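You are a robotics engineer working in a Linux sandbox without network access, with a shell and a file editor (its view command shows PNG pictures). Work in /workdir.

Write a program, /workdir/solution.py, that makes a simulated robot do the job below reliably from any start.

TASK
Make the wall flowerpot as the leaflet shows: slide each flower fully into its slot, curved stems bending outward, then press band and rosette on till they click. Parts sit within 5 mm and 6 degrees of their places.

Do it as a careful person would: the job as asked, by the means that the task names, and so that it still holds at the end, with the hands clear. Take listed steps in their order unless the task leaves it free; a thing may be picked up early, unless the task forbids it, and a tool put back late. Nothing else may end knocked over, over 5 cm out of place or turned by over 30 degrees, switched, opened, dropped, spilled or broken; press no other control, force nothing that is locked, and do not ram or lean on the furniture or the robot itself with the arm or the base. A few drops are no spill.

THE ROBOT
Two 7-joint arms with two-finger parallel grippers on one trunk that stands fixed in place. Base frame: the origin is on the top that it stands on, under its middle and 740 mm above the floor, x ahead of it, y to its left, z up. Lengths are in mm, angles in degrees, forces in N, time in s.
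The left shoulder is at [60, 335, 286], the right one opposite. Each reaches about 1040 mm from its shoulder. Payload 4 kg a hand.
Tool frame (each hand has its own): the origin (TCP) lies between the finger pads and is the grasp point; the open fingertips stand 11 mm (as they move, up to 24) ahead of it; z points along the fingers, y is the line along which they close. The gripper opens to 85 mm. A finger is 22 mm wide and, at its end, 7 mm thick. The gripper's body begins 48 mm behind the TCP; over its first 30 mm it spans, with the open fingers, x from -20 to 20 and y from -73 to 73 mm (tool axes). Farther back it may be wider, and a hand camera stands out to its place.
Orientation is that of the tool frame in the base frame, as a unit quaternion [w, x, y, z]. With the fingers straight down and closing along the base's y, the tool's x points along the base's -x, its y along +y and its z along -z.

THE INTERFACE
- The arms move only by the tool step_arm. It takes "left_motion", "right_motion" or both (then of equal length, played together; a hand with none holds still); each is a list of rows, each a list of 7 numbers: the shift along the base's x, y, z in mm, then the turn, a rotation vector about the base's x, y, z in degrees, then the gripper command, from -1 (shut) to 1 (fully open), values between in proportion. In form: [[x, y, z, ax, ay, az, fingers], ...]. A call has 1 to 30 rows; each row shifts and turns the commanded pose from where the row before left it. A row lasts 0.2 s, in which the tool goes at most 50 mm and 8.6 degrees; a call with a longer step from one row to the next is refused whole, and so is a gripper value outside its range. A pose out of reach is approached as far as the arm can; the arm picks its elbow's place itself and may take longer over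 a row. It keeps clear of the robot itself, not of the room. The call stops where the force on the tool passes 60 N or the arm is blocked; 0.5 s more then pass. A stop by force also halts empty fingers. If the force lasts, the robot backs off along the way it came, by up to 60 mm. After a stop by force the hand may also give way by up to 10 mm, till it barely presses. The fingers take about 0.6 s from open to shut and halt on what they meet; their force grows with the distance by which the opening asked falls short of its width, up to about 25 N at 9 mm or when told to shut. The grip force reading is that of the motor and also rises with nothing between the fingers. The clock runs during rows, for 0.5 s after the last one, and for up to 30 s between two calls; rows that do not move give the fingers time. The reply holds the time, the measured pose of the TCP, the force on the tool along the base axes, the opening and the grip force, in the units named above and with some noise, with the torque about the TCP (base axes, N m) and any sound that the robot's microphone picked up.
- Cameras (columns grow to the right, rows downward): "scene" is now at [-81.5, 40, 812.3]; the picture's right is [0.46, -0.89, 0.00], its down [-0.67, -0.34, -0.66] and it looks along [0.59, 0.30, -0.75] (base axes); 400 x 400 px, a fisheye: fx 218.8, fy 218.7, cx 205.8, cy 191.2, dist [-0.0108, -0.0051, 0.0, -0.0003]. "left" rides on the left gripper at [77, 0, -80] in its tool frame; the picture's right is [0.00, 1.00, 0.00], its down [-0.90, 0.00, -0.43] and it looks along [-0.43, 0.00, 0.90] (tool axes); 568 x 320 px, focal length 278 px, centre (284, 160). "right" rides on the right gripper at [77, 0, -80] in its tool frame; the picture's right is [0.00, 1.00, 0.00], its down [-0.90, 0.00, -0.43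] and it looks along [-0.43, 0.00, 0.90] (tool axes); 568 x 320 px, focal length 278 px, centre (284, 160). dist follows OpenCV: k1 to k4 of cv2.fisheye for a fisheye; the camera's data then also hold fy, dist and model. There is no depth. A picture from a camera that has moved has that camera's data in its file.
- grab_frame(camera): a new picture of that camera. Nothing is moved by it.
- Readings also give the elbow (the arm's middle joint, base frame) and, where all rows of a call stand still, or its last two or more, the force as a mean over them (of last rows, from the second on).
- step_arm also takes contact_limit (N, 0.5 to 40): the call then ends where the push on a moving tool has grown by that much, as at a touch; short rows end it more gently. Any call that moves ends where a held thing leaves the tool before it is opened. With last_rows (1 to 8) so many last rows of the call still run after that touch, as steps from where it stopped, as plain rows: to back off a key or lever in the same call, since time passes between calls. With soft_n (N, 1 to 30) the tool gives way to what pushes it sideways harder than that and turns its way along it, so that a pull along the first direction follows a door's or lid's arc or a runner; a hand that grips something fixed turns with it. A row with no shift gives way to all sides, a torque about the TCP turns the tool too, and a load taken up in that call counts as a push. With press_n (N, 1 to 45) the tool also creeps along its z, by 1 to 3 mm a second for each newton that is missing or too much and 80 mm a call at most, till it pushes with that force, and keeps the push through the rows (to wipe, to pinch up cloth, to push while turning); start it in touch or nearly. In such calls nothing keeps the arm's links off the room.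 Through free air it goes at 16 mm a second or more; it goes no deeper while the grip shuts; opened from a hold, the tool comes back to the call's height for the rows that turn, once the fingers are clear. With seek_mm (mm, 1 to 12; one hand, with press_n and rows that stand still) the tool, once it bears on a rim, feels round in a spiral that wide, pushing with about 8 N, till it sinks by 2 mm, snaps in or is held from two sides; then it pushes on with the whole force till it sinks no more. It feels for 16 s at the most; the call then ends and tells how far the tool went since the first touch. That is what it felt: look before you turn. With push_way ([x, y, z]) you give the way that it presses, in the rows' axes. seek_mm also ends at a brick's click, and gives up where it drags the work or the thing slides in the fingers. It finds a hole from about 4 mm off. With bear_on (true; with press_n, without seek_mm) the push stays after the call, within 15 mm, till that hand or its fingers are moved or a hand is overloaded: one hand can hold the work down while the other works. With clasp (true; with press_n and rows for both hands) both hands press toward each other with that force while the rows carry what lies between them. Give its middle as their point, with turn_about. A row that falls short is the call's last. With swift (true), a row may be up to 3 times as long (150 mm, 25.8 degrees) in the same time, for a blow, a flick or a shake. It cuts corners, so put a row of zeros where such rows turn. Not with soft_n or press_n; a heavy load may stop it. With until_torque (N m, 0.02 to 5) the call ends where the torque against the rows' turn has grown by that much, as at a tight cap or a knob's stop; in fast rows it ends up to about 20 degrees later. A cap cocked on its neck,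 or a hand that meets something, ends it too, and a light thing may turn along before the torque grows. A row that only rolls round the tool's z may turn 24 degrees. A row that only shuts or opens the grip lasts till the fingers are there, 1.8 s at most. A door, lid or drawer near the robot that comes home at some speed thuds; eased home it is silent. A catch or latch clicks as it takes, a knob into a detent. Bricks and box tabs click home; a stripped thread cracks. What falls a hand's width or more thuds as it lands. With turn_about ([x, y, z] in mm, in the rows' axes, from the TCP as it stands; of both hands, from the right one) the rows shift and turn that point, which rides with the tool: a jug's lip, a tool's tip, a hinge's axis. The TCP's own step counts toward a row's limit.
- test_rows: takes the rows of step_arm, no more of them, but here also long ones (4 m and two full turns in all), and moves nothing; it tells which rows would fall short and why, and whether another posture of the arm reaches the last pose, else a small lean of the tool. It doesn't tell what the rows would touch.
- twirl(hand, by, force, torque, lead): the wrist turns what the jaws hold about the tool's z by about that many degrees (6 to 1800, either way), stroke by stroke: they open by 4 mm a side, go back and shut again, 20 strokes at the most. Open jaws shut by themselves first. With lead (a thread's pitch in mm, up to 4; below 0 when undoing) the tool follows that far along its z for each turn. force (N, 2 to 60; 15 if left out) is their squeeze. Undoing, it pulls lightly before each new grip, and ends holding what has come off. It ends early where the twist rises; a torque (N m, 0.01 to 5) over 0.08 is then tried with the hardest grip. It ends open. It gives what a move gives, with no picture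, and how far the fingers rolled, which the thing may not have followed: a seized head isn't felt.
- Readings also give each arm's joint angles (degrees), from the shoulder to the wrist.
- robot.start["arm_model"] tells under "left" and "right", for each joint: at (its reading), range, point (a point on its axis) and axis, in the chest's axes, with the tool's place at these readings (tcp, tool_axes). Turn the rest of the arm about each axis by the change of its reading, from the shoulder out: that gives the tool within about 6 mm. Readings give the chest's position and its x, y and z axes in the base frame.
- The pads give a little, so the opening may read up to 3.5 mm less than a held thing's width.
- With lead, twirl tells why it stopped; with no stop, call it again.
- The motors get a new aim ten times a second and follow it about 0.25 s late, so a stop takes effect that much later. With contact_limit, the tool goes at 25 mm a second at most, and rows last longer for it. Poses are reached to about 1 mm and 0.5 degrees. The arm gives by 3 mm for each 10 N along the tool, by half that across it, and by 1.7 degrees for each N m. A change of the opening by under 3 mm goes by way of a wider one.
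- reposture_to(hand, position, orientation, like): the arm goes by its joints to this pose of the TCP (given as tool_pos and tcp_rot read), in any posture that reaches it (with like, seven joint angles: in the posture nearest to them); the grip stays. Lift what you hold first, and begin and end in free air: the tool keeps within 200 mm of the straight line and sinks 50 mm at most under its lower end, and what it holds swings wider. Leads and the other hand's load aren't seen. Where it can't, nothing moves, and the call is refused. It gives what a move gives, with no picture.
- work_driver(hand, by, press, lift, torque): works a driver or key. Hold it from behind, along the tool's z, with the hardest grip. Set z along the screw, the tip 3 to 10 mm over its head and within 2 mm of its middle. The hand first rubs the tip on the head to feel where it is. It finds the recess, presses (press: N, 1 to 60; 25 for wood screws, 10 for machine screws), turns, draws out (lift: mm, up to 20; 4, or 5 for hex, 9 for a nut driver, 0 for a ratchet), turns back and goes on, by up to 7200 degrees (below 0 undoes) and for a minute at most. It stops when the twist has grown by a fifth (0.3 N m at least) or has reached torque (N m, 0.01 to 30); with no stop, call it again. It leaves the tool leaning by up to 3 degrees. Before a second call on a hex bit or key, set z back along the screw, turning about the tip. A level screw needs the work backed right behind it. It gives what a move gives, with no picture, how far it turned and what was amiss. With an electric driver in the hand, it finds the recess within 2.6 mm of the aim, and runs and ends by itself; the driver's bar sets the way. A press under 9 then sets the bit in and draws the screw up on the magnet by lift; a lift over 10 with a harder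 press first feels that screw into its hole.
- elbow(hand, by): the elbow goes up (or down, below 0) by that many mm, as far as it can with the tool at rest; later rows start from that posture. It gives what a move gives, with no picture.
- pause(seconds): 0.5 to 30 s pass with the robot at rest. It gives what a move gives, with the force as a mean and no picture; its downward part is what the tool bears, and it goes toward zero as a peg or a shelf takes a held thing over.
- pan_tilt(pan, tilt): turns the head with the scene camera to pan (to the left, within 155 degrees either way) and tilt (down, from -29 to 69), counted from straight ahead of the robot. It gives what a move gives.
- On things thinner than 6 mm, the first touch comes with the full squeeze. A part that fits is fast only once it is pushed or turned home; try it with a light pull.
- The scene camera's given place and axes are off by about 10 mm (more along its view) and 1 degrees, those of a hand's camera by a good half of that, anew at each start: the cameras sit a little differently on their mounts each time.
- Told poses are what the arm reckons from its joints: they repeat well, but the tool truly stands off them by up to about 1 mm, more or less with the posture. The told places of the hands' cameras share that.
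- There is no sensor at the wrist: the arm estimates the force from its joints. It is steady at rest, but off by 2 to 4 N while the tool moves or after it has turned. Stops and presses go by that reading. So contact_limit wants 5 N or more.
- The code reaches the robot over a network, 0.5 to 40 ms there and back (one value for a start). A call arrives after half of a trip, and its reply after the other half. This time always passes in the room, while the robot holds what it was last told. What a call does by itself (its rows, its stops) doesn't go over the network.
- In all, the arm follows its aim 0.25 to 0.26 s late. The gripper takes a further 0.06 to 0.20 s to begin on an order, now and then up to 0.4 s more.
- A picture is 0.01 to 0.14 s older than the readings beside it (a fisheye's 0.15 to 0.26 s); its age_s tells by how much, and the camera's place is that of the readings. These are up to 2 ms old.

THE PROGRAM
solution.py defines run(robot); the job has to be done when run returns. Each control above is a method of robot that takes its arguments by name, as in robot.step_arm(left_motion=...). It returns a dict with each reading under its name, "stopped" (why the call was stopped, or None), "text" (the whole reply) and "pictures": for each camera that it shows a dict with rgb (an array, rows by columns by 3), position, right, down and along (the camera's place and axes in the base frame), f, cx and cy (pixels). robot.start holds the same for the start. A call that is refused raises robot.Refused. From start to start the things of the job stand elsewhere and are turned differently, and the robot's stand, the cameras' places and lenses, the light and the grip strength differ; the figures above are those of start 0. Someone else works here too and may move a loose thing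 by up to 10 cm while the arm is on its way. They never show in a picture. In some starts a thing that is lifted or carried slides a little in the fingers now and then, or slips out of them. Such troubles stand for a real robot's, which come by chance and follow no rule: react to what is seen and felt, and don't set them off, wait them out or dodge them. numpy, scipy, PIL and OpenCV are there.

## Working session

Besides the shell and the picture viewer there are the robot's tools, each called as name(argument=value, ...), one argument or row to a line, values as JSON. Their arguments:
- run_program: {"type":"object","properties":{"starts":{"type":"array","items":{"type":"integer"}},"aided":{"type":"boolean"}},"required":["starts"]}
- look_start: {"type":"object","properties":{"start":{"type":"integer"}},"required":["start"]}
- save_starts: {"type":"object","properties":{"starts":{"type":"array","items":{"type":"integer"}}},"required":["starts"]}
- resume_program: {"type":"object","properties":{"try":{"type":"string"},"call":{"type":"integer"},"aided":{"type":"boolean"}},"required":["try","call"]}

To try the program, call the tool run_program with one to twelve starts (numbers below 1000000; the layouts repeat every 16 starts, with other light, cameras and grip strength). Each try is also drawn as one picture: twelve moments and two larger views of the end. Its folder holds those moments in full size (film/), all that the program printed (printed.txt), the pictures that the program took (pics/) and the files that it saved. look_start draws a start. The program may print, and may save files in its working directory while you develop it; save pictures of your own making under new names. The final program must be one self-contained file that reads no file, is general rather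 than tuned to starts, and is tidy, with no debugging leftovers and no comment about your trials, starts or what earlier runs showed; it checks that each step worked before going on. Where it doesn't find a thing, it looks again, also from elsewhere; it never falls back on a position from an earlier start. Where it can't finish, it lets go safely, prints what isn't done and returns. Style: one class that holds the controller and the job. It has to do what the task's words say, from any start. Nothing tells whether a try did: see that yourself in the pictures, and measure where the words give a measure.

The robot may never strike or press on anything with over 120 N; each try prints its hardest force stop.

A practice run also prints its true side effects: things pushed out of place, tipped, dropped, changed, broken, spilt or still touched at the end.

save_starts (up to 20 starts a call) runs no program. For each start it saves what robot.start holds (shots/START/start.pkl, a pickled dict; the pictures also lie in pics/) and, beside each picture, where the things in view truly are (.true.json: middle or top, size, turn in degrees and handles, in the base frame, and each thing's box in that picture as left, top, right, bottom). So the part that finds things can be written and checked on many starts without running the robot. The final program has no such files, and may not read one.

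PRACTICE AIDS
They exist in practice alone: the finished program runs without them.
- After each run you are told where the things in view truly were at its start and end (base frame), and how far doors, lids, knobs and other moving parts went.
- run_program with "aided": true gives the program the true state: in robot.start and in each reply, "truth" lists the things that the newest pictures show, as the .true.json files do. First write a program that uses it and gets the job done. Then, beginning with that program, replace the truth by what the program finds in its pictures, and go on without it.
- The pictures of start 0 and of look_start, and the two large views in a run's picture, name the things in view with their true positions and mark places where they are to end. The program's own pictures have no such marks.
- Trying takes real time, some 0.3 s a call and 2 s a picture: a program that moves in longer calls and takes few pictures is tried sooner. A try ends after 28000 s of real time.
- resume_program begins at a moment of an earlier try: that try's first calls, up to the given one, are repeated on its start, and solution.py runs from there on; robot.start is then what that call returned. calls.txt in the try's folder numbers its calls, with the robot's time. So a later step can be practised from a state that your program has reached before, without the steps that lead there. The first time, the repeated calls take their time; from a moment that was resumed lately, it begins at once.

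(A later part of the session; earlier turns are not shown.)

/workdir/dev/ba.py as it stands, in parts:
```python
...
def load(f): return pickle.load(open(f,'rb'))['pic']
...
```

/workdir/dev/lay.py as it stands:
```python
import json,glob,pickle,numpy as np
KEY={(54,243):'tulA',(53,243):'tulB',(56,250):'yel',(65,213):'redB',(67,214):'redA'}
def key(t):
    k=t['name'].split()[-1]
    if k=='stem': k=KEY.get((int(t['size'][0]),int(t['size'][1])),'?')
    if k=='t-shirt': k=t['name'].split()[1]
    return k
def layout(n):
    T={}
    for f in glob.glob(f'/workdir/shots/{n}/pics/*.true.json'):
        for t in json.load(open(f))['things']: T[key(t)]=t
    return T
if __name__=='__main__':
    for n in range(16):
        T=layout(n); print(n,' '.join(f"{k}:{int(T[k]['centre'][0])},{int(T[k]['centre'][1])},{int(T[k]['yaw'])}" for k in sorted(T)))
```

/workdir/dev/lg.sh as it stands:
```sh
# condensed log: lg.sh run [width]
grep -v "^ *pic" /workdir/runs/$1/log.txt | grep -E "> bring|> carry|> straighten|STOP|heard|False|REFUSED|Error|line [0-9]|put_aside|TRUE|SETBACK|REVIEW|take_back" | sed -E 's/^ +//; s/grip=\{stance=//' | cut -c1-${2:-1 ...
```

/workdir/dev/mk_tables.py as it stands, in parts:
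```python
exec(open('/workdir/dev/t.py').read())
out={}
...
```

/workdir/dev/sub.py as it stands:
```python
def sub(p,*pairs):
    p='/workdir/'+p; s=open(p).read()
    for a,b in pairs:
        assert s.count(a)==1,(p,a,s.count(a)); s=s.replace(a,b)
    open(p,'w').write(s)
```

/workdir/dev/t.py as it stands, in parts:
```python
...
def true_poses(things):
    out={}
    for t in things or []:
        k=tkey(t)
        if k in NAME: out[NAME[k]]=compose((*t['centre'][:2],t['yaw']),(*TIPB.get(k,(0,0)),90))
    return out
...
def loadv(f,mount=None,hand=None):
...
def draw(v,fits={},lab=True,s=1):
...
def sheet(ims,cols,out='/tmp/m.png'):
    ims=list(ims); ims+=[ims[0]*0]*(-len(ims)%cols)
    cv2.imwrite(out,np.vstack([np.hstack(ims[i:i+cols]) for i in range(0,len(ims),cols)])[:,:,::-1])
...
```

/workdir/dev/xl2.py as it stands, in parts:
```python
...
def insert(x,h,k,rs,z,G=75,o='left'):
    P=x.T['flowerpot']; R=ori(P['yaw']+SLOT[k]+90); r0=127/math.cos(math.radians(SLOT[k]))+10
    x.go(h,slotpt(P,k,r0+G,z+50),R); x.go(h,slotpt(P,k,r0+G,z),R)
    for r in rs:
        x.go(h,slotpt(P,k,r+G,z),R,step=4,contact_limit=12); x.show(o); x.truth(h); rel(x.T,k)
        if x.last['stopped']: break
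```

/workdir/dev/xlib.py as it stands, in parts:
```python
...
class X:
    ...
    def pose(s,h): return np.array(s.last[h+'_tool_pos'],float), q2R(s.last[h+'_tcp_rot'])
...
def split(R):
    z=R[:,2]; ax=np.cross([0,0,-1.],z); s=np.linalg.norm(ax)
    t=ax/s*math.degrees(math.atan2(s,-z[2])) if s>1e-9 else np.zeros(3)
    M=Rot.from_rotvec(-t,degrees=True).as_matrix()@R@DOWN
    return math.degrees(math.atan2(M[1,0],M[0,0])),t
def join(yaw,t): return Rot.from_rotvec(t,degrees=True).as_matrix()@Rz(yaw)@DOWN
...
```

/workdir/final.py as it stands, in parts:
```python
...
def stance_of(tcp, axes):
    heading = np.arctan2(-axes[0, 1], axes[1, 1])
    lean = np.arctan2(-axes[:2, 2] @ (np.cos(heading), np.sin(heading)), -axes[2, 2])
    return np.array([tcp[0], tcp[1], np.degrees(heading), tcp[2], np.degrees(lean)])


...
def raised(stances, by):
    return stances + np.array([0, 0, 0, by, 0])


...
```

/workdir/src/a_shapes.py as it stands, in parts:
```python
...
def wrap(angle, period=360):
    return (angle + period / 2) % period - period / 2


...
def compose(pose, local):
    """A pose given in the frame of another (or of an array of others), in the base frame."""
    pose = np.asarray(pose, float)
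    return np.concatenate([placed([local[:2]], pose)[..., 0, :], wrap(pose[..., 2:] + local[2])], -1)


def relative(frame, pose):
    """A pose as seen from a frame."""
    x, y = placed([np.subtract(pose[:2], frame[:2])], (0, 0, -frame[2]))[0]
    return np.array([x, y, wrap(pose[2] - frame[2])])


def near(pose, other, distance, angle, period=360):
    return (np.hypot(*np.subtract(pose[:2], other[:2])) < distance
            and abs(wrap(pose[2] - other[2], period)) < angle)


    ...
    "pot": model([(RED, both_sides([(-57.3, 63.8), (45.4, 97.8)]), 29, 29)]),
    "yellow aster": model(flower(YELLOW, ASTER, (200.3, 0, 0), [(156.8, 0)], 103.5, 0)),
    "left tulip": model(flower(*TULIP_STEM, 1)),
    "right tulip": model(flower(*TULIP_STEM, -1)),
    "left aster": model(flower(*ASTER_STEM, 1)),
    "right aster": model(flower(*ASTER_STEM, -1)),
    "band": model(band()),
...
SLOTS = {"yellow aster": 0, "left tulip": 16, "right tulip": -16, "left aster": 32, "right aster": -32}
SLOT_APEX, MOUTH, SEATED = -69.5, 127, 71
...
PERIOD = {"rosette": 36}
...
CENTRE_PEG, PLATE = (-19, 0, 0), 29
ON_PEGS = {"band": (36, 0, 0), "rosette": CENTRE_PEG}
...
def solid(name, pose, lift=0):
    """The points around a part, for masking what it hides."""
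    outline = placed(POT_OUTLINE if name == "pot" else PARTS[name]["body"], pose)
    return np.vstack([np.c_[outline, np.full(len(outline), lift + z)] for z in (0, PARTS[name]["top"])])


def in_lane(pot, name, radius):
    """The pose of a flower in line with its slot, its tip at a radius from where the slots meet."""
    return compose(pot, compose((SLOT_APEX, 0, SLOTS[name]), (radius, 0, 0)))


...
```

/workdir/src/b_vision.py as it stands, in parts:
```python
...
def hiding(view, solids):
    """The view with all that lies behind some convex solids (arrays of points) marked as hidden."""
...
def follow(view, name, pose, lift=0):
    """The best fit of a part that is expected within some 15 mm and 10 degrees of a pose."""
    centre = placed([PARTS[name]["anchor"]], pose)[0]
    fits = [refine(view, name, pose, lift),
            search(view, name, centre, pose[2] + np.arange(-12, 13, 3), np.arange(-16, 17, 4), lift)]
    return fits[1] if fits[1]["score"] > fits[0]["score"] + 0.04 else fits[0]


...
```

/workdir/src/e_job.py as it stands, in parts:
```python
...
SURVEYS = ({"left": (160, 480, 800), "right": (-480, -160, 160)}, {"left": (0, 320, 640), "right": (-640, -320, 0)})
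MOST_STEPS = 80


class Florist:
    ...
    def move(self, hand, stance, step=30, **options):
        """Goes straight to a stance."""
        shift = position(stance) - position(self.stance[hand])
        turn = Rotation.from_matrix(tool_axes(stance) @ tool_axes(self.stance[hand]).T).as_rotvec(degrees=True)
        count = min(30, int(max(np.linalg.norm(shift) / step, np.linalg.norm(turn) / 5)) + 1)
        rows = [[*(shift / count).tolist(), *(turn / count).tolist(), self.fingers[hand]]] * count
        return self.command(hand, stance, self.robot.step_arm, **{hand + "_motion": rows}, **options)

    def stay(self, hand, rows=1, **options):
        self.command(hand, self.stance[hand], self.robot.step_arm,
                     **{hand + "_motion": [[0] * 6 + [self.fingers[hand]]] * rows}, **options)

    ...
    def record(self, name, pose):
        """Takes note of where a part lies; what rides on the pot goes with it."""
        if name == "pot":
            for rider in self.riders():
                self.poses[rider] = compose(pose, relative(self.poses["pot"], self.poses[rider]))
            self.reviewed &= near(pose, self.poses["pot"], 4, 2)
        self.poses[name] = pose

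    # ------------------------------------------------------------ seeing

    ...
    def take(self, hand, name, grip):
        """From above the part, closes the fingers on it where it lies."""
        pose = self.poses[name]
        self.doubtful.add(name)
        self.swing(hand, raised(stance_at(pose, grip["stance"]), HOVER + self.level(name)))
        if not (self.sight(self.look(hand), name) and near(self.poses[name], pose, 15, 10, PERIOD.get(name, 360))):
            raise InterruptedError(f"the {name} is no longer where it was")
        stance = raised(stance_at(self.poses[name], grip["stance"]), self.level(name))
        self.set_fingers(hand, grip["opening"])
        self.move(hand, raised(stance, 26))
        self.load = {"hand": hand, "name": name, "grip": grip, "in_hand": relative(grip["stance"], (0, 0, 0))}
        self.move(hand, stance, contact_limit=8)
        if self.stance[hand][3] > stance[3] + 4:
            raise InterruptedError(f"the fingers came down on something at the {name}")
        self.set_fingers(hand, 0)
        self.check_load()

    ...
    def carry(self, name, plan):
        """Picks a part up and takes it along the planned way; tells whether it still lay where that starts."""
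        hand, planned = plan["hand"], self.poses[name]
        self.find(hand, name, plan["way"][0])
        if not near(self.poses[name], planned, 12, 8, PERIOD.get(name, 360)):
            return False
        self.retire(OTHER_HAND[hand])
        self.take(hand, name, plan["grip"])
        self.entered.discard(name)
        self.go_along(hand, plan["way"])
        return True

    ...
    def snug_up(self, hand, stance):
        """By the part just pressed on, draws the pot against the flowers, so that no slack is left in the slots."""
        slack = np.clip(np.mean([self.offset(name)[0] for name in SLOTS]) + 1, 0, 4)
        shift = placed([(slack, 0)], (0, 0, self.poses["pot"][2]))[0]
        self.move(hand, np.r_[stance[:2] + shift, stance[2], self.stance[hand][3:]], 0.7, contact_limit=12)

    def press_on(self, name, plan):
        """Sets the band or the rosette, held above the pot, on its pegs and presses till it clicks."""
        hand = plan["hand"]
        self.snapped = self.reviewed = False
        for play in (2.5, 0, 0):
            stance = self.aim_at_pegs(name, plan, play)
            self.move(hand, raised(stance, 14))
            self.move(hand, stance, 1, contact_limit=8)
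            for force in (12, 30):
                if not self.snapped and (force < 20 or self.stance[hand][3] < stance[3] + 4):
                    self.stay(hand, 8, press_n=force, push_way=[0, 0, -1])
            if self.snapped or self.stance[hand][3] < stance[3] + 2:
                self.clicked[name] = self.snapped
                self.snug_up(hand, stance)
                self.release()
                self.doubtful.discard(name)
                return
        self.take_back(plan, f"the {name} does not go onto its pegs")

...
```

```bash
cd /workdir && python - <<'E'
import sys; sys.path.insert(0,'dev')
from sub import sub
sub('src/e_job.py',
('''        self.move(hand, np.r_[stance[:2] + shift, stance[2], self.stance[hand][3:]], 0.7, contact_limit=12)
''','''        eased = raised(self.stance[hand], GIVE * max(self.state[hand + "_wrist_force"][2], 0))
        self.move(hand, eased, 2)
        self.move(hand, np.r_[stance[:2] + shift, eased[2:]], 0.7, contact_limit=12)
'''),
("MOST_STEPS = 80\n","MOST_STEPS = 80\nGIVE = 0.3\n"),
('''            for force in (12, 30):
                if not self.snapped and (force < 20 or self.stance[hand][3] < stance[3] + 4):
                    self.stay(hand, 8, press_n=force, push_way=[0, 0, -1])
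''','''            self.stay(hand, 8, press_n=12, push_way=[0, 0, -1])
            if not self.snapped and self.stance[hand][3] < stance[3] + 4:
                self.stay(hand, 8, press_n=30, push_way=[0, 0, -1])
'''),
('''            self.reviewed &= near(pose, self.poses["pot"], 4, 2)
        self.poses[name] = pose
''','''            self.reviewed &= near(pose, self.poses["pot"], 4, 2)
        heading = self.poses[name][2]
        self.poses[name] = np.r_[pose[:2], wrap(heading + wrap(pose[2] - heading, PERIOD.get(name, 360)))]
'''),
(", 15, 10, PERIOD.get(name, 360))",", 15, 10)"),
(", 12, 8, PERIOD.get(name, 360))",", 12, 8)"))
sub('src/a_shapes.py',
('''def near(pose, other, distance, angle, period=360):
    return (np.hypot(*np.subtract(pose[:2], other[:2])) < distance
            and abs(wrap(pose[2] - other[2], period)) < angle)
''','''def near(pose, other, distance, angle):
    return np.hypot(*np.subtract(pose[:2], other[:2])) < distance and abs(wrap(pose[2] - other[2])) < angle
'''))
E
grep -n "PERIOD" src/*.py; sh dev/mk.sh
cat > dev/err.py <<'E'
# true end errors: err.py "pot x,y,yaw; then x,y,yaw of parts"  or  err.py RUN (last aided picture)
exec(open('/workdir/dev/t.py').read())
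MID={'yellow aster':(125,0),'left tulip':(121.5,19.3),'right tulip':(121.5,-19.1),'left aster':(106.5,26.5),'right aster':(107,-27.5)}
def report(T):
    out=[]
    for n in SLOTS:
        if n not in T: out.append(n+' ?'); continue
        r=relative(compose(in_lane(T['pot'],n,SEATED),(*MID[n],0)),compose(T[n],(*MID[n],0)))
        out.append('%s %.1f(%.1f,%.1f,%d)'%(n[0]+n.split()[1][0],np.hypot(*r[:2]),*r[:2],round(r[2])))
    for n in ON_PEGS:
        if n in T: r=relative(compose(T['pot'],ON_PEGS[n]),T[n]); out.append('%s %.1f,%d'%(n[0],np.hypot(*r[:2]),wrap(r[2],PERIOD.get(n,360))))
    return ' '.join(out)
if __name__=='__main__':
  for run in sys.argv[1:]:
    fs=sorted(glob.glob(f'/workdir/runs/{run}/p[0-9]*.pkl')); T={}
    for f in fs[-3:]: T.update(true_poses(pickle.load(open(f,'rb'))['truth']))
    print(run,len(fs),report(T) if 'pot' in T else 'no pot',open(f'/workdir/runs/{run}/printed.txt').read().strip()[-100:])
E
python dev/err.py 024_start0 024_start1 024_start2
```

```text
src/a_shapes.py:170:PERIOD = {"rosette": 36}
src/e_job.py:146:        self.poses[name] = np.r_[pose[:2], wrap(heading + wrap(pose[2] - heading, PERIOD.get(name, 360)))]
024_start0 107 ya 3.9(2.8,2.7,0) lt 4.0(2.2,3.4,1) rt 4.5(3.0,3.3,1) la 2.8(1.4,2.4,0) ra 4.1(3.1,2.7,2) b 0.4,1 r 0.6,1 The flowerpot is finished.
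024_start1 84 ya 2.1(1.6,1.4,0) lt 3.6(3.6,0.1,0) rt 2.3(1.6,1.7,1) la 1.2(0.5,1.1,0) ra 1.4(0.8,-1.1,0) b 0.2,0 r 0.9,0 The flowerpot is finished.
024_start2 118 ya 0.6(0.5,0.2,0) lt 2.3(1.1,-2.0,-1) rt 1.7(0.5,-1.6,0) la 2.0(1.5,-1.3,-1) ra 2.2(1.4,-1.7,0) b 0.4,0 r 1.1,11 The flowerpot is finished.
```

run_program(
  starts=[3,4,5,6],
  aided=true,
)

```text
start 3: the program ran to its end; ended at 1138 s after 577 calls; force stops 0; side effects: none; picture: runs/025_start3/film.png
truly, at the start (base frame, mm): slotted flowerpot middle [285.0, 534.0, 19.0], turned 161.0 degrees; aster stem middle [279.0, 686.0, 11.0], turned -86.0 degrees; tulip stem middle [247.0, 195.0, 11.0], turned 102.0 degrees; aster stem middle [222.0, 972.0, 11.0], turned 86.0 degrees; tulip stem middle [200.0, 848.0, 11.0], turned 74.0 degrees; aster stem middle [264.0, 316.0, 11.0], turned 92.0 degrees; scalloped rim band middle [230.0, 37.0, 6.0], turned -124.0 degrees; foam rosette middle [66.0, 608.0, 8.0], turned -113.0 degrees; folded white t-shirt middle [251.0, -175.0, 30.0], turned 91.0 degrees; folded blue t-shirt middle [256.0, -169.0, 10.0], turned 89.0 degrees
truly, at the end (base frame, mm): slotted flowerpot middle [312.0, 266.0, 19.0], turned 151.0 degrees; aster stem middle [383.0, 149.0, 11.0], turned -177.0 degrees; tulip stem middle [321.0, 133.0, 11.0], turned 167.0 degrees; aster stem middle [250.0, 154.0, 11.0], turned 151.0 degrees; tulip stem middle [196.0, 203.0, 11.0], turned 136.0 degrees; aster stem middle [176.0, 265.0, 11.0], turned 119.0 degrees; scalloped rim band middle [296.0, 238.0, 35.0], turned 151.0 degrees; foam rosette middle [321.0, 282.0, 37.0], turned 115.0 degrees; leaflet middle [-97.0, 664.0, 133.0], turned 96.0 degrees
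The flowerpot is finished.

start 4: the program ran to its end; ended at 1128 s after 484 calls; force stops 0; side effects: none; picture: runs/025_start4/film.png
truly, at the start (base frame, mm): slotted flowerpot middle [231.0, 140.0, 19.0], turned -92.0 degrees; aster stem middle [442.0, 340.0, 11.0], turned 167.0 degrees; tulip stem middle [230.0, -152.0, 11.0], turned 90.0 degrees; aster stem middle [221.0, 605.0, 11.0], turned 91.0 degrees; tulip stem middle [223.0, 449.0, 11.0], turned 66.0 degrees; aster stem middle [301.0, -71.0, 11.0], turned 90.0 degrees; scalloped rim band middle [350.0, -220.0, 6.0], turned -178.0 degrees; foam rosette middle [393.0, 142.0, 8.0], turned 34.0 degrees
truly, at the end (base frame, mm): slotted flowerpot middle [170.0, 109.0, 19.0], turned -99.0 degrees; aster stem middle [256.0, 214.0, 11.0], turned -68.0 degrees; tulip stem middle [292.0, 162.0, 11.0], turned -84.0 degrees; aster stem middle [296.0, 90.0, 11.0], turned -99.0 degrees; tulip stem middle [269.0, 20.0, 11.0], turned -115.0 degrees; aster stem middle [217.0, -19.0, 11.0], turned -132.0 degrees; scalloped rim band middle [202.0, 104.0, 35.0], turned -99.0 degrees; foam rosette middle [152.0, 112.0, 37.0], turned 9.0 degrees; folded white t-shirt middle [301.0, -525.0, 30.0], turned 91.0 degrees; folded blue t-shirt middle [307.0, -519.0, 10.0], turned 89.0 degrees
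The flowerpot is finished.

start 5: the program ran to its end; ended at 945 s after 446 calls; force stops 0; side effects: none; picture: runs/025_start5/film.png
truly, at the start (base frame, mm): slotted flowerpot middle [267.0, 480.0, 19.0], turned -176.0 degrees; aster stem middle [177.0, 629.0, 11.0], turned 77.0 degrees; tulip stem middle [162.0, 111.0, 11.0], turned 93.0 degrees; aster stem middle [155.0, 872.0, 11.0], turned 88.0 degrees; tulip stem middle [239.0, 751.0, 11.0], turned 101.0 degrees; aster stem middle [137.0, 223.0, 11.0], turned 88.0 degrees; scalloped rim band middle [159.0, -45.0, 6.0], turned 146.0 degrees; foam rosette middle [307.0, 353.0, 8.0], turned -146.0 degrees; folded white t-shirt middle [251.0, -275.0, 30.0], turned 91.0 degrees; folded blue t-shirt middle [256.0, -269.0, 10.0], turned 89.0 degrees
truly, at the end (base frame, mm): slotted flowerpot middle [193.0, 543.0, 19.0], turned 14.0 degrees; aster stem middle [62.0, 579.0, 11.0], turned 47.0 degrees; tulip stem middle [95.0, 633.0, 11.0], turned 31.0 degrees; aster stem middle [162.0, 667.0, 11.0], turned 14.0 degrees; tulip stem middle [236.0, 669.0, 11.0], turned -1.0 degrees; aster stem middle [293.0, 638.0, 11.0], turned -18.0 degrees; scalloped rim band middle [185.0, 575.0, 35.0], turned 14.0 degrees; foam rosette middle [198.0, 526.0, 37.0], turned -57.0 degrees
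The flowerpot is finished.

start 6: the program ran to its end; ended at 943 s after 480 calls; force stops 0; side effects: none; picture: runs/025_start6/film.png
truly, at the start (base frame, mm): slotted flowerpot middle [281.0, 504.0, 19.0], turned -4.0 degrees; aster stem middle [273.0, 637.0, 11.0], turned 98.0 degrees; tulip stem middle [158.0, 238.0, 11.0], turned -90.0 degrees; aster stem middle [151.0, 947.0, 11.0], turned 82.0 degrees; tulip stem middle [253.0, 834.0, 11.0], turned 96.0 degrees; aster stem middle [262.0, 342.0, 11.0], turned 85.0 degrees; scalloped rim band middle [240.0, 52.0, 6.0], turned -166.0 degrees; foam rosette middle [98.0, 553.0, 8.0], turned 134.0 degrees; leaflet middle [-67.0, 628.0, 133.0], turned 94.0 degrees; folded white t-shirt middle [251.0, -175.0, 30.0], turned 91.0 degrees; folded blue t-shirt middle [256.0, -169.0, 10.0], turned 89.0 degrees
truly, at the end (base frame, mm): slotted flowerpot middle [314.0, 262.0, 19.0], turned 152.0 degrees; aster stem middle [385.0, 146.0, 11.0], turned -176.0 degrees; tulip stem middle [322.0, 128.0, 11.0], turned 166.0 degrees; aster stem middle [250.0, 149.0, 11.0], turned 150.0 degrees; tulip stem middle [196.0, 197.0, 11.0], turned 136.0 degrees; aster stem middle [176.0, 259.0, 11.0], turned 119.0 degrees; scalloped rim band middle [298.0, 233.0, 35.0], turned 151.0 degrees; foam rosette middle [322.0, 277.0, 37.0], turned 8.0 degrees; leaflet middle [-67.0, 628.0, 133.0], turned 94.0 degrees
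The flowerpot is finished.
```

```bash
cd /workdir; python dev/err.py 025_start{3,4,5,6}; for r in 3 4 5 6; do echo "== $r"; sh dev/lg.sh 025_start$r 200 | grep -v "held thing left\|> bring" | sed -E 's/\{hand=//; s/goal=//'; done
```

```text
025_start3 113 ya 1.5(1.5,0.1,0) lt 1.9(1.9,0.2,0) rt 1.2(0.9,0.8,1) la 2.5(2.0,1.5,0) ra 0.8(0.4,-0.7,0) b 0.9,0 r 0.7,0 The flowerpot is finished.
025_start4 99 ya 1.3(0.9,0.9,0) lt 2.0(1.9,-0.7,-1) rt 1.7(1.6,-0.6,0) la 1.7(1.6,-0.3,-1) ra 1.5(0.4,-1.4,-1) b 0.6,0 r 0.8,0 The flowerpot is finished.
025_start5 85 ya 1.3(1.3,0.1,0) lt 1.9(1.2,1.4,1) rt 1.8(1.7,-0.3,1) la 1.9(0.7,1.8,1) ra 2.6(2.2,-1.4,0) b 0.0,0 r 1.5,1 The flowerpot is finished.
025_start6 91 ya 4.8(3.3,-3.5,-2) lt 4.6(3.7,-2.8,-2) rt 3.4(3.0,-1.5,0) la 2.2(2.1,-0.6,0) ra 2.8(2.0,-2.1,-1) b 0.6,-1 r 2.0,0 The flowerpot is finished.
== 3
> put_aside left tulip
> carry left tulip left [130.2 1.9 4.6 29.4 -20.0]} [360.0 380.0 -198.3]}
> put_aside right aster
> carry right aster right [144.5 -9.5 -23.0 26.6 0.0]} [160.0 260.0 -148.1]}
REFUSED reposture_to [39.929509832092876, 203.6022224597705, 177.79686742398042] it found no way there; nothing moved
> carry pot left [-19.0 0.0 0.0 54.7 0.0]} [310.0 260.0 -120.0]}
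> put_aside band
> carry band left [-3.7 0.0 90.0 26.3 0.0]} [100.0 -120.0 -48.7]}
SETBACK InterruptedError('the band is no longer where it was')
> carry yellow aster left [149.0 0.0 0.0 27.1 0.0]} [278.4 205.6 -119.9]}
. 123 step l 303.20 [324.3, 286.0, 50.6] F [-0.6, 0.4, 1.3] op 60.40 contact_limit=6 STOP the force on the tool changed by as much as w
> put_aside band
> carry band left [-3.7 0.0 90.0 26.3 0.0]} [100.0 -120.0 -37.0]}
> carry left tulip left [130.2 1.9 4.6 29.4 -20.0]} [311.6 184.8 -104.1]}
. 199 step l 432.30 [324.8, 285.7, 50.7] F [-0.9, -0.7, -0.1] op 60.00 contact_limit=6 STOP the force on the tool changed by as much as w
> put_aside right tulip
> carry right tulip left [141.8 -3.3 -4.6 29.4 20.0]} [240.0 360.0 119.4]}
> carry right tulip right [68.8 0.0 0.0 29.4 -20.0]} [244.8 224.5 -136.1]}
. 277 step l 572.90 [323.0, 282.4, 50.4] F [-2.2, 1.2, -1.1] op 60.40 contact_limit=6 STOP the force on the tool changed by as much as w
> carry left aster left [144.5 9.5 23.0 26.6 0.0]} [353.3 162.7 -88.1]}
. 340 step l 688.70 [326.8, 287.2, 50.7] F [0.0, -0.1, 2.0] op 60.40 contact_limit=6 STOP the force on the tool changed by as much as w
> carry right aster right [144.5 -9.5 -23.0 26.6 0.0]} [207.8 244.9 -150.8]}
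REFUSED reposture_to [39.30464490827962, 203.1946436216326, 177.79686742398042] it found no way there; nothing moved
SETBACK InterruptedError('the right hand did not get to its place')
> carry right aster right [144.5 -9.5 -23.0 26.6 0.0]} [207.8 244.9 -150.8]}
. 395 step l 782.90 [327.3, 286.8, 50.8] F [-1.2, -0.1, 1.1] op 60.40 contact_limit=6 STOP the force on the tool changed by as much as w
REVIEW pot [314.3 264.0 -119.5] ya [4.1 0.7 -1.1]4.4 lt [4.3 -0.8 0.6]4.4 rt [2.5 2.1 -1.2]3.3 la [1.0 0.1 0.7]1.9 ra [0.2 0.0 -0.2]0.5
. 436 step l 864.30 [327.7, 288.4, 50.5] F [1.1, 0.1, 0.9] op 60.40 contact_limit=6 STOP the force on the tool changed by as much as w
. 460 step l 896.10 [327.6, 289.0, 51.0] F [-0.1, 0.2, -0.4] op 60.40 contact_limit=6 STOP the force on the tool changed by as much as w
REVIEW pot [315.2 265.4 -119.5] ya [1.5 0.1 -0.6]1.9 lt [0.9 0.3 -0.3]1.0 rt [3.9 1.9 -1.1]4.4 la [2.2 -0.4 0.6]2.4 ra [1.4 0.8 -0.3]1.6
> straighten right tulip
REVIEW pot [313.9 266.4 -119.5] ya [1.8 1.3 -0.3]2.2 lt [1.7 0.7 0.1]1.9 rt [1.9 1.1 0.6]3.0 la [3.6 0.0 0.9]4.1 ra [0.8 1.0 0.2]1.6
> straighten left aster
REVIEW pot [313.2 266.8 -119.5] ya [0.7 0.9 -0.2]1.1 lt [0.5 0.5 0.2]1.1 rt [0.7 0.7 0.7]2.3 la [0.3 0.5 0.4]1.3 ra [-0.1 0.7 0.3]1.4
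> carry band left [-3.7 0.0 -90.0 26.3 0.0]} [295.5 235.5 -119.5]}
. 532 step l 1045.10 [298.6, 237.5, 55.0] F [-2.5, -1.0, 12.2] op 26.00 press_n=12 {'heard': 'snap'}
REVIEW pot [312.7 266.7 -119.2] ya [0.2 0.9 -0.3]1.0 lt [0.4 0.3 0.1]0.6 rt [0.2 0.8 0.5]1.9 la [0.5 0.9 0.1]1.1 ra [-0.7 0.7 0.1]0.9 band [-0.1 0.2 -0.2]
> carry rosette left [0.0 0.0 144.0 25.0 0.0]} [321.9 283.3 -119.2]}
. 559 step l 1094.50 [322.7, 283.2, 62.6] F [0.4, 0.3, 0.4] op 40.80 contact_limit=8 STOP the force on the tool changed by as much as w
. 564 step l 1101.80 [320.5, 282.8, 53.9] F [-0.1, 1.1, 0.9] op 40.80 contact_limit=8 STOP the force on the tool changed by as much as w {'heard': 'snap'}
REVIEW pot [311.4 267.2 -118.8] ya [-0.1 1.2 -0.5]1.2 lt [0.7 1.1 -0.2]1.3 rt [-0.7 0.9 0.4]1.7 la [1.2 1.7 -0.3]2.1 ra [-1.7 0.2 0.1]0.3 band [-0.9 0.3 -0.4] rosette [0.6 0.5 -0.8]
== 4
> carry pot left [-19.0 0.0 0.0 54.7 0.0]} [175.0 100.0 -7.5]}
> carry yellow aster left [149.0 0.0 0.0 27.1 0.0]} [237.8 92.0 -7.6]}
> put_aside rosette
> carry rosette right [0.0 0.0 108.0 25.0 0.0]} [220.0 300.0 15.8]}
> carry left tulip left [136.0 2.6 4.6 27.1 0.0]} [244.0 131.5 8.8]}
. 153 step r 383.00 [150.6, 104.2, 50.5] F [-1.7, -0.3, -0.2] op 59.90 contact_limit=6 STOP the force on the tool changed by as much as w
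> carry right tulip left [68.8 0.0 0.0 29.4 -20.0]} [232.8 55.1 -23.1]}
. 209 step r 504.10 [149.0, 105.3, 50.8] F [-2.4, -1.1, 1.0] op 59.90 contact_limit=6 STOP the force on the tool changed by as much as w
> carry left aster left [144.5 9.5 23.0 26.6 0.0]} [249.0 177.4 24.6]}
. 267 step r 615.80 [148.6, 104.8, 50.6] F [-0.3, 0.1, 2.5] op 59.90 contact_limit=6 STOP the force on the tool changed by as much as w
> carry right aster right [144.5 -9.5 -23.0 26.6 0.0]} [226.8 10.5 -39.2]}
REFUSED reposture_to [148.1909543249568, 106.10441430669667, 110.12606416007986] it found no way there; nothing moved
SETBACK InterruptedError('the right hand did not get to its place')
. 337 step r 786.20 [147.7, 105.5, 50.8] F [-0.4, -0.2, 1.2] op 60.50 contact_limit=6 STOP the force on the tool changed by as much as w
REVIEW pot [169.8 109.7 -8.7] ya [3.5 0.8 -1.2]3.9 lt [0.9 0.2 -0.9]2.0 rt [5.4 0.7 -0.8]5.5 la [0.5 1.3 -1.3]1.5 ra [0.3 1.4 -1.6]1.9
. 379 step r 887.00 [146.9, 113.7, 50.4] F [-0.5, 0.1, 1.0] op 59.90 contact_limit=6 STOP the force on the tool changed by as much as w
REVIEW pot [169.4 109.6 -8.5] ya [4.1 0.8 -1.4]4.6 lt [1.4 0.2 -1.1]2.6 rt [0.3 1.2 -1.1]1.3 la [1.0 1.1 -1.5]2.3 ra [0.3 1.4 -1.6]2.1
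. 407 step r 961.40 [146.3, 113.5, 50.4] F [-1.6, -0.2, 1.1] op 59.90 contact_limit=6 STOP the force on the tool changed by as much as w
REVIEW pot [169.9 109.4 -8.9] ya [-0.2 -0.1 0.1]0.2 lt [1.2 0.5 -0.7]1.6 rt [0.5 1.4 -0.7]1.5 la [0.9 1.4 -1.0]1.6 ra [0.4 1.5 -1.2]1.6
> carry band left [-3.7 0.0 90.0 26.3 0.0]} [205.5 103.9 -8.9]}
. 446 step l 1047.20 [201.8, 103.4, 55.2] F [-0.2, 1.2, 11.8] op 25.90 press_n=12 {'heard': 'snap'}
REVIEW pot [169.4 109.4 -8.7] ya [0.2 0.5 -0.2]0.5 lt [1.5 0.3 -0.8]2.1 rt [0.7 1.0 -0.7]1.2 la [1.1 1.3 -1.2]1.7 ra [0.4 0.5 -1.0]1.5 band [-0.7 -0.1 -0.2]
> carry rosette right [0.0 0.0 36.0 25.0 0.0]} [150.6 112.3 -8.7]}
. 473 step r 1101.80 [150.6, 112.7, 53.5] F [0.0, -1.7, 12.5] op 40.80 press_n=12 {'heard': 'snap'}
REVIEW pot [169.5 109.9 -9.0] ya [1.5 -0.2 0.2]1.5 lt [2.3 0.2 -0.7]2.6 rt [1.9 1.0 -0.4]2.1 la [1.5 1.3 -1.2]2.0 ra [1.4 0.3 -0.5]1.5 band [0.0 0.2 0.0] rosette [1.7 -0.0 -0.1]
== 5
> carry pot left [-22.6 -3.6 225.0 56.4 12.0]} [190.0 540.0 105.0]}
> put_aside right tulip
> carry right tulip left [136.0 -2.6 -4.6 27.1 0.0]} [380.0 760.0 -94.2]}
> put_aside left aster
> carry left aster left [144.5 9.5 23.0 26.6 0.0]} [280.0 680.0 61.5]}
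> carry yellow aster left [149.0 0.0 0.0 27.1 0.0]} [173.2 599.7 105.5]}
> carry left tulip left [130.2 1.9 4.6 29.4 -20.0]} [137.2 594.4 121.2]}
> carry right tulip left [136.0 -2.6 -4.6 27.1 0.0]} [211.7 615.4 89.9]}
> carry left aster left [144.5 9.5 23.0 26.6 0.0]} [93.1 584.6 137.2]}
. 271 step r 584.60 [200.2, 516.7, 50.6] F [-0.3, -1.3, 2.6] op 60.40 contact_limit=6 STOP the force on the tool changed by as much as w
> carry right aster left [68.8 0.0 0.0 29.4 -20.0]} [256.8 629.6 73.0]}
REVIEW pot [193.0 543.3 104.0] ya [0.7 -1.4 2.4]3.7 lt [1.1 -1.7 1.6]2.0 rt [1.4 -1.1 1.6]2.6 la [0.4 -0.5 1.2]2.0 ra [1.1 -1.3 0.2]1.7
> straighten yellow aster
> straighten right tulip
REVIEW pot [193.9 542.9 104.2] ya [0.8 0.2 -0.3]0.9 lt [2.0 -1.5 1.4]2.5 rt [1.4 0.3 0.0]1.5 la [1.4 -0.8 1.0]2.0 ra [1.1 -0.8 0.1]1.3
> carry band left [-3.7 0.0 -90.0 26.3 0.0]} [185.0 577.8 104.2]}
. 409 step l 859.40 [186.2, 574.6, 58.9] F [0.6, 0.2, 7.1] op 26.00 contact_limit=8 {'heard': 'snap'}
REVIEW pot [194.2 543.9 104.0] ya [-0.2 -0.4 0.2]0.4 lt [1.3 -1.8 1.9]2.5 rt [0.3 -1.1 0.7]1.2 la [0.9 -0.6 1.4]2.4 ra [0.2 -1.6 0.5]1.7 band [-0.8 -0.2 0.1]
> carry rosette left [6.1 4.4 36.0 27.5 20.0]} [198.8 525.5 104.0]}
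. 435 step l 921.00 [192.7, 529.5, 56.1] F [0.1, -0.1, 10.2] op 40.90 press_n=12 {'heard': 'snap'}
REVIEW pot [193.4 543.4 103.7] ya [0.1 -1.1 0.5]1.1 lt [1.1 -1.5 1.9]2.6 rt [1.1 -1.0 0.8]1.5 la [0.3 -0.4 1.4]2.5 ra [1.1 -1.6 0.6]1.9 band [-1.0 -0.1 0.2] rosette [0.4 -0.3 0.3]
== 6
> put_aside left tulip
> carry left tulip right [136.0 2.6 4.6 27.1 0.0]} [60.0 220.0 -150.0]}
> put_aside right aster
> carry right aster right [144.5 -9.5 -23.0 26.6 0.0]} [60.0 260.0 190.0]}
REFUSED reposture_to [-83.96247831538017, 244.33778951444904, 91.5654359131023] it found no way there; nothing moved
> carry pot left [-19.0 0.0 0.0 54.7 0.0]} [310.0 260.0 -120.0]}
> put_aside band
> carry band left [-3.7 0.0 90.0 26.3 0.0]} [80.0 -100.0 -76.1]}
> carry yellow aster left [149.0 0.0 0.0 27.1 0.0]} [279.9 203.6 -118.6]}
. 140 step l 321.70 [324.2, 284.7, 50.6] F [1.3, 1.1, 1.0] op 60.10 contact_limit=6 STOP the force on the tool changed by as much as w
> carry left tulip right [136.0 2.6 4.6 27.1 0.0]} [313.1 184.7 -102.7]}
. 196 step l 410.60 [322.4, 281.8, 50.4] F [0.2, 0.0, 0.6] op 60.10 contact_limit=6 STOP the force on the tool changed by as much as w
> carry right tulip left [80.2 0.0 0.0 29.4 20.0]} [244.4 220.8 -134.2]}
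. 258 step l 533.60 [321.2, 281.1, 50.4] F [0.8, 2.1, -0.4] op 60.10 contact_limit=6 STOP the force on the tool changed by as much as w
> carry left aster left [144.5 9.5 23.0 26.6 0.0]} [355.1 162.3 -86.1]}
. 319 step l 649.00 [324.9, 285.4, 50.6] F [0.1, 0.4, 1.4] op 60.10 contact_limit=6 STOP the force on the tool changed by as much as w
> carry right aster right [144.5 -9.5 -23.0 26.6 0.0]} [205.8 243.8 -150.2]}
REFUSED reposture_to [-83.06140289957794, 244.55020910181787, 86.5654359131023] it found no way there; nothing moved
REFUSED reposture_to [182.83897367988132, 230.6840118636331, 217.79686742398047] it found no way there; nothing moved
SETBACK InterruptedError('the right hand did not get to its place')
. 380 step l 750.40 [322.8, 282.9, 50.5] F [-0.6, 0.1, 1.4] op 60.10 contact_limit=6 STOP the force on the tool changed by as much as w
REVIEW pot [312.2 262.9 -118.4] ya [3.0 0.3 -0.8]3.3 lt [2.8 -0.1 -0.7]3.2 rt [2.5 1.3 -0.0]2.8 la [0.9 -0.2 0.6]1.3 ra [-0.0 -0.9 0.5]0.9
> carry band left [-3.7 0.0 -90.0 26.3 0.0]} [295.1 231.2 -118.4]}
. 435 step l 853.40 [298.2, 233.1, 54.7] F [-0.5, -0.2, 11.9] op 26.00 press_n=12 {'heard': 'snap'}
REVIEW pot [313.4 262.3 -118.1] ya [1.2 0.4 -1.2]2.5 lt [1.1 0.7 -1.3]2.3 rt [1.1 0.4 -0.2]1.2 la [-0.2 0.3 0.1]0.5 ra [-0.5 -0.5 -0.2]0.9 band [0.1 0.2 -0.3]
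> carry rosette left [7.5 -0.0 180.0 27.5 -20.0]} [322.3 279.0 -118.1]}
. 461 step l 903.20 [319.5, 270.7, 65.0] F [-1.5, 1.0, 0.2] op 40.70 contact_limit=8 STOP the force on the tool changed by as much as w
. 466 step l 909.40 [319.0, 270.3, 64.8] F [-1.0, -0.7, 0.3] op 40.70 contact_limit=8 STOP the force on the tool changed by as much as w
. 467 step l 911.50 [318.5, 270.2, 55.8] F [-1.3, 0.3, 9.5] op 40.70 press_n=12 {'heard': 'snap'}
REVIEW pot [314.9 262.2 -118.7] ya [1.7 1.0 -1.3]2.4 lt [1.0 0.8 -1.2]1.9 rt [2.2 0.1 0.2]2.2 la [-0.2 0.5 0.1]0.8 ra [1.0 -0.7 0.2]1.2 band [-0.3 0.0 -0.0] rosette [1.1 -0.3 0.5]
```

```bash
cd /workdir && cat > /tmp/t19.py <<'E'
exec(open('/workdir/dev/t.py').read())
import re
ims=[]
for run in sys.argv[1:]:
    L=open(f'runs/{run}/log.txt').read().split('\n')
    for i,l in enumerate(L):
        m=re.match(r' *> aim_at_pegs (\w+)',l)
        if not m: continue
        name=m.group(1); p=[re.match(r' *pic (p\d+)',k) for k in L[i:i+6]]; p=[k for k in p if k][0].group(1)
        v=loadv(f'runs/{run}/{p}.pkl'); P=v['d']['poses']; T=v['truth']; now=stance_of(*v['d']['shot']['tool'])
        lift=float([k for k in L[i:i+8] if ' fit '+name in k][0].split()[-1])
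        f=follow(v,name,P[name],lift); v2=hiding(v,[solid(name,f['pose'],lift)])
        fits={name:f}; out=[]
        if name=='rosette':
            b=follow(v2,'band',P['band'],PLATE); fits['band']=b; v2=hiding(v2,[solid('band',P['band'],PLATE)])
            out=['viaband',relative(T['pot'],compose(b['pose'],(-36,0,0))).round(1),'%.2f %.2f %.2f'%(b['score'],b['seen'],b['spread'])]
        fits['pot']=follow(v2,'pot',P['pot'])
        print(run[4:],name[0],'lean %d hd %d'%(round(now[4]),wrap(now[2]-T['pot'][2])),'prior',relative(T['pot'],P['pot']).round(1),'pot',relative(T['pot'],fits['pot']['pose']).round(1),*out,'| held nom',relative(np.r_[T[name][:2],T['pot'][2]],P[name])[:2].round(1),'fit',relative(np.r_[T[name][:2],T['pot'][2]],f['pose'])[:2].round(1))
        if name=='rosette': ims.append(draw(v,fits,lab=False))
sheet(ims[:9],3)
E
python /tmp/t19.py 024_start{0,1,2} 025_start{3,4,5,6}
```

```text
start0 b lean 0 hd 89 prior [-0.3  0.8 -0.5] pot [-0.4 -0.1 -0.5] | held nom [ 1.5 -0.9] fit [0.1 0.8]
start0 r lean 0 hd 0 prior [-0.6  0.4  0.3] pot [0.2 0.2 0.3] viaband [ 0.4 -0.7  0.3] 0.42 0.13 0.47 | held nom [-0.7 -1.2] fit [-0.5  0.2]
start1 b lean -20 hd 89 prior [-1.1  0.5 -0.1] pot [-0.8  1.5 -0.2] | held nom [0.6 0.2] fit [-1.7  1.6]
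start1 r lean 0 hd 0 prior [-1.2  0.6 -0.2] pot [-0.3  1.  -0.2] viaband [-1.3  0.5 -0. ] 0.52 0.18 0.30 | held nom [0.1 1.2] fit [-1.5  1.2]
start2 b lean 0 hd 90 prior [ 0.9 -2.  -0. ] pot [ 0.9 -2.8 -0.1] | held nom [-0.2 -0.6] fit [-0.2 -2.1]
start2 r lean -20 hd 108 prior [ 0.9 -2.  -0.2] pot [ 0.  -0.2  0.1] viaband [ 0.1 -0.1  0.1] 0.93 0.91 0.15 | held nom [ 0.8 -0.6] fit [-0.  -1.4]
start3 b lean 0 hd -90 prior [-0.8 -0.2 -0.5] pot [-0.2  0.4 -0.3] | held nom [0.8 0.4] fit [-1.1 -0.6]
start3 r lean 0 hd 143 prior [-1.3 -1.1 -0.2] pot [-1.4 -1.  -0.1] viaband [-1.4 -0.7 -0.5] 0.92 0.97 0.11 | held nom [-0.2 -0.2] fit [-0.8 -0.1]
start3 r lean 0 hd 143 prior [-1.4 -1.  -0.1] pot [-1.2 -0.8 -0.2] viaband [-1.3 -0.5 -0.5] 0.92 0.97 0.11 | held nom [-0.1  0. ] fit [-0.8 -0.9]
start4 b lean 0 hd 89 prior [-0.1  0.4  0.1] pot [-0.5 -0.1  0.2] | held nom [0.5 0.4] fit [-0.9  1. ]
start4 r lean 0 hd 36 prior [-0.7  0.3  0.3] pot [-0.6 -0.   0.2] viaband [ 0.2  0.2 -0.2] 0.80 0.47 0.25 | held nom [-0.5  0.2] fit [-0.7 -0.7]
start5 b lean 0 hd -89 prior [-0.1  0.2  0.2] pot [-0.2  0.2  0.3] | held nom [1.1 1. ] fit [-1.3  1.3]
start5 r lean 20 hd 35 prior [-0.2 -0.1  0. ] pot [-1.4  0.2  0.3] viaband [-1.1 -0.7  0.2] 0.73 0.69 0.19 | held nom [-0.7 -0.6] fit [-1.4 -1. ]
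start6 b lean 0 hd -90 prior [-0.9 -0.2 -0.4] pot [-1.   1.3 -0.2] | held nom [0.7 1. ] fit [-1.   0.5]
start6 r lean -20 hd 179 prior [-1.8  0.6 -0.1] pot [-0.8  1.8 -0. ] viaband [-0.9  1.8 -0.4] 0.81 1.00 0.10 | held nom [ 1.2 -0.1] fit [0.6 1.8]
start6 r lean -20 hd 179 prior [-0.8  1.8 -0. ] pot [-1.   1.8 -0.1] viaband [-0.9  1.8 -0.4] 0.79 1.00 0.10 | held nom [1.5 1.1] fit [0.1 2.4]
```

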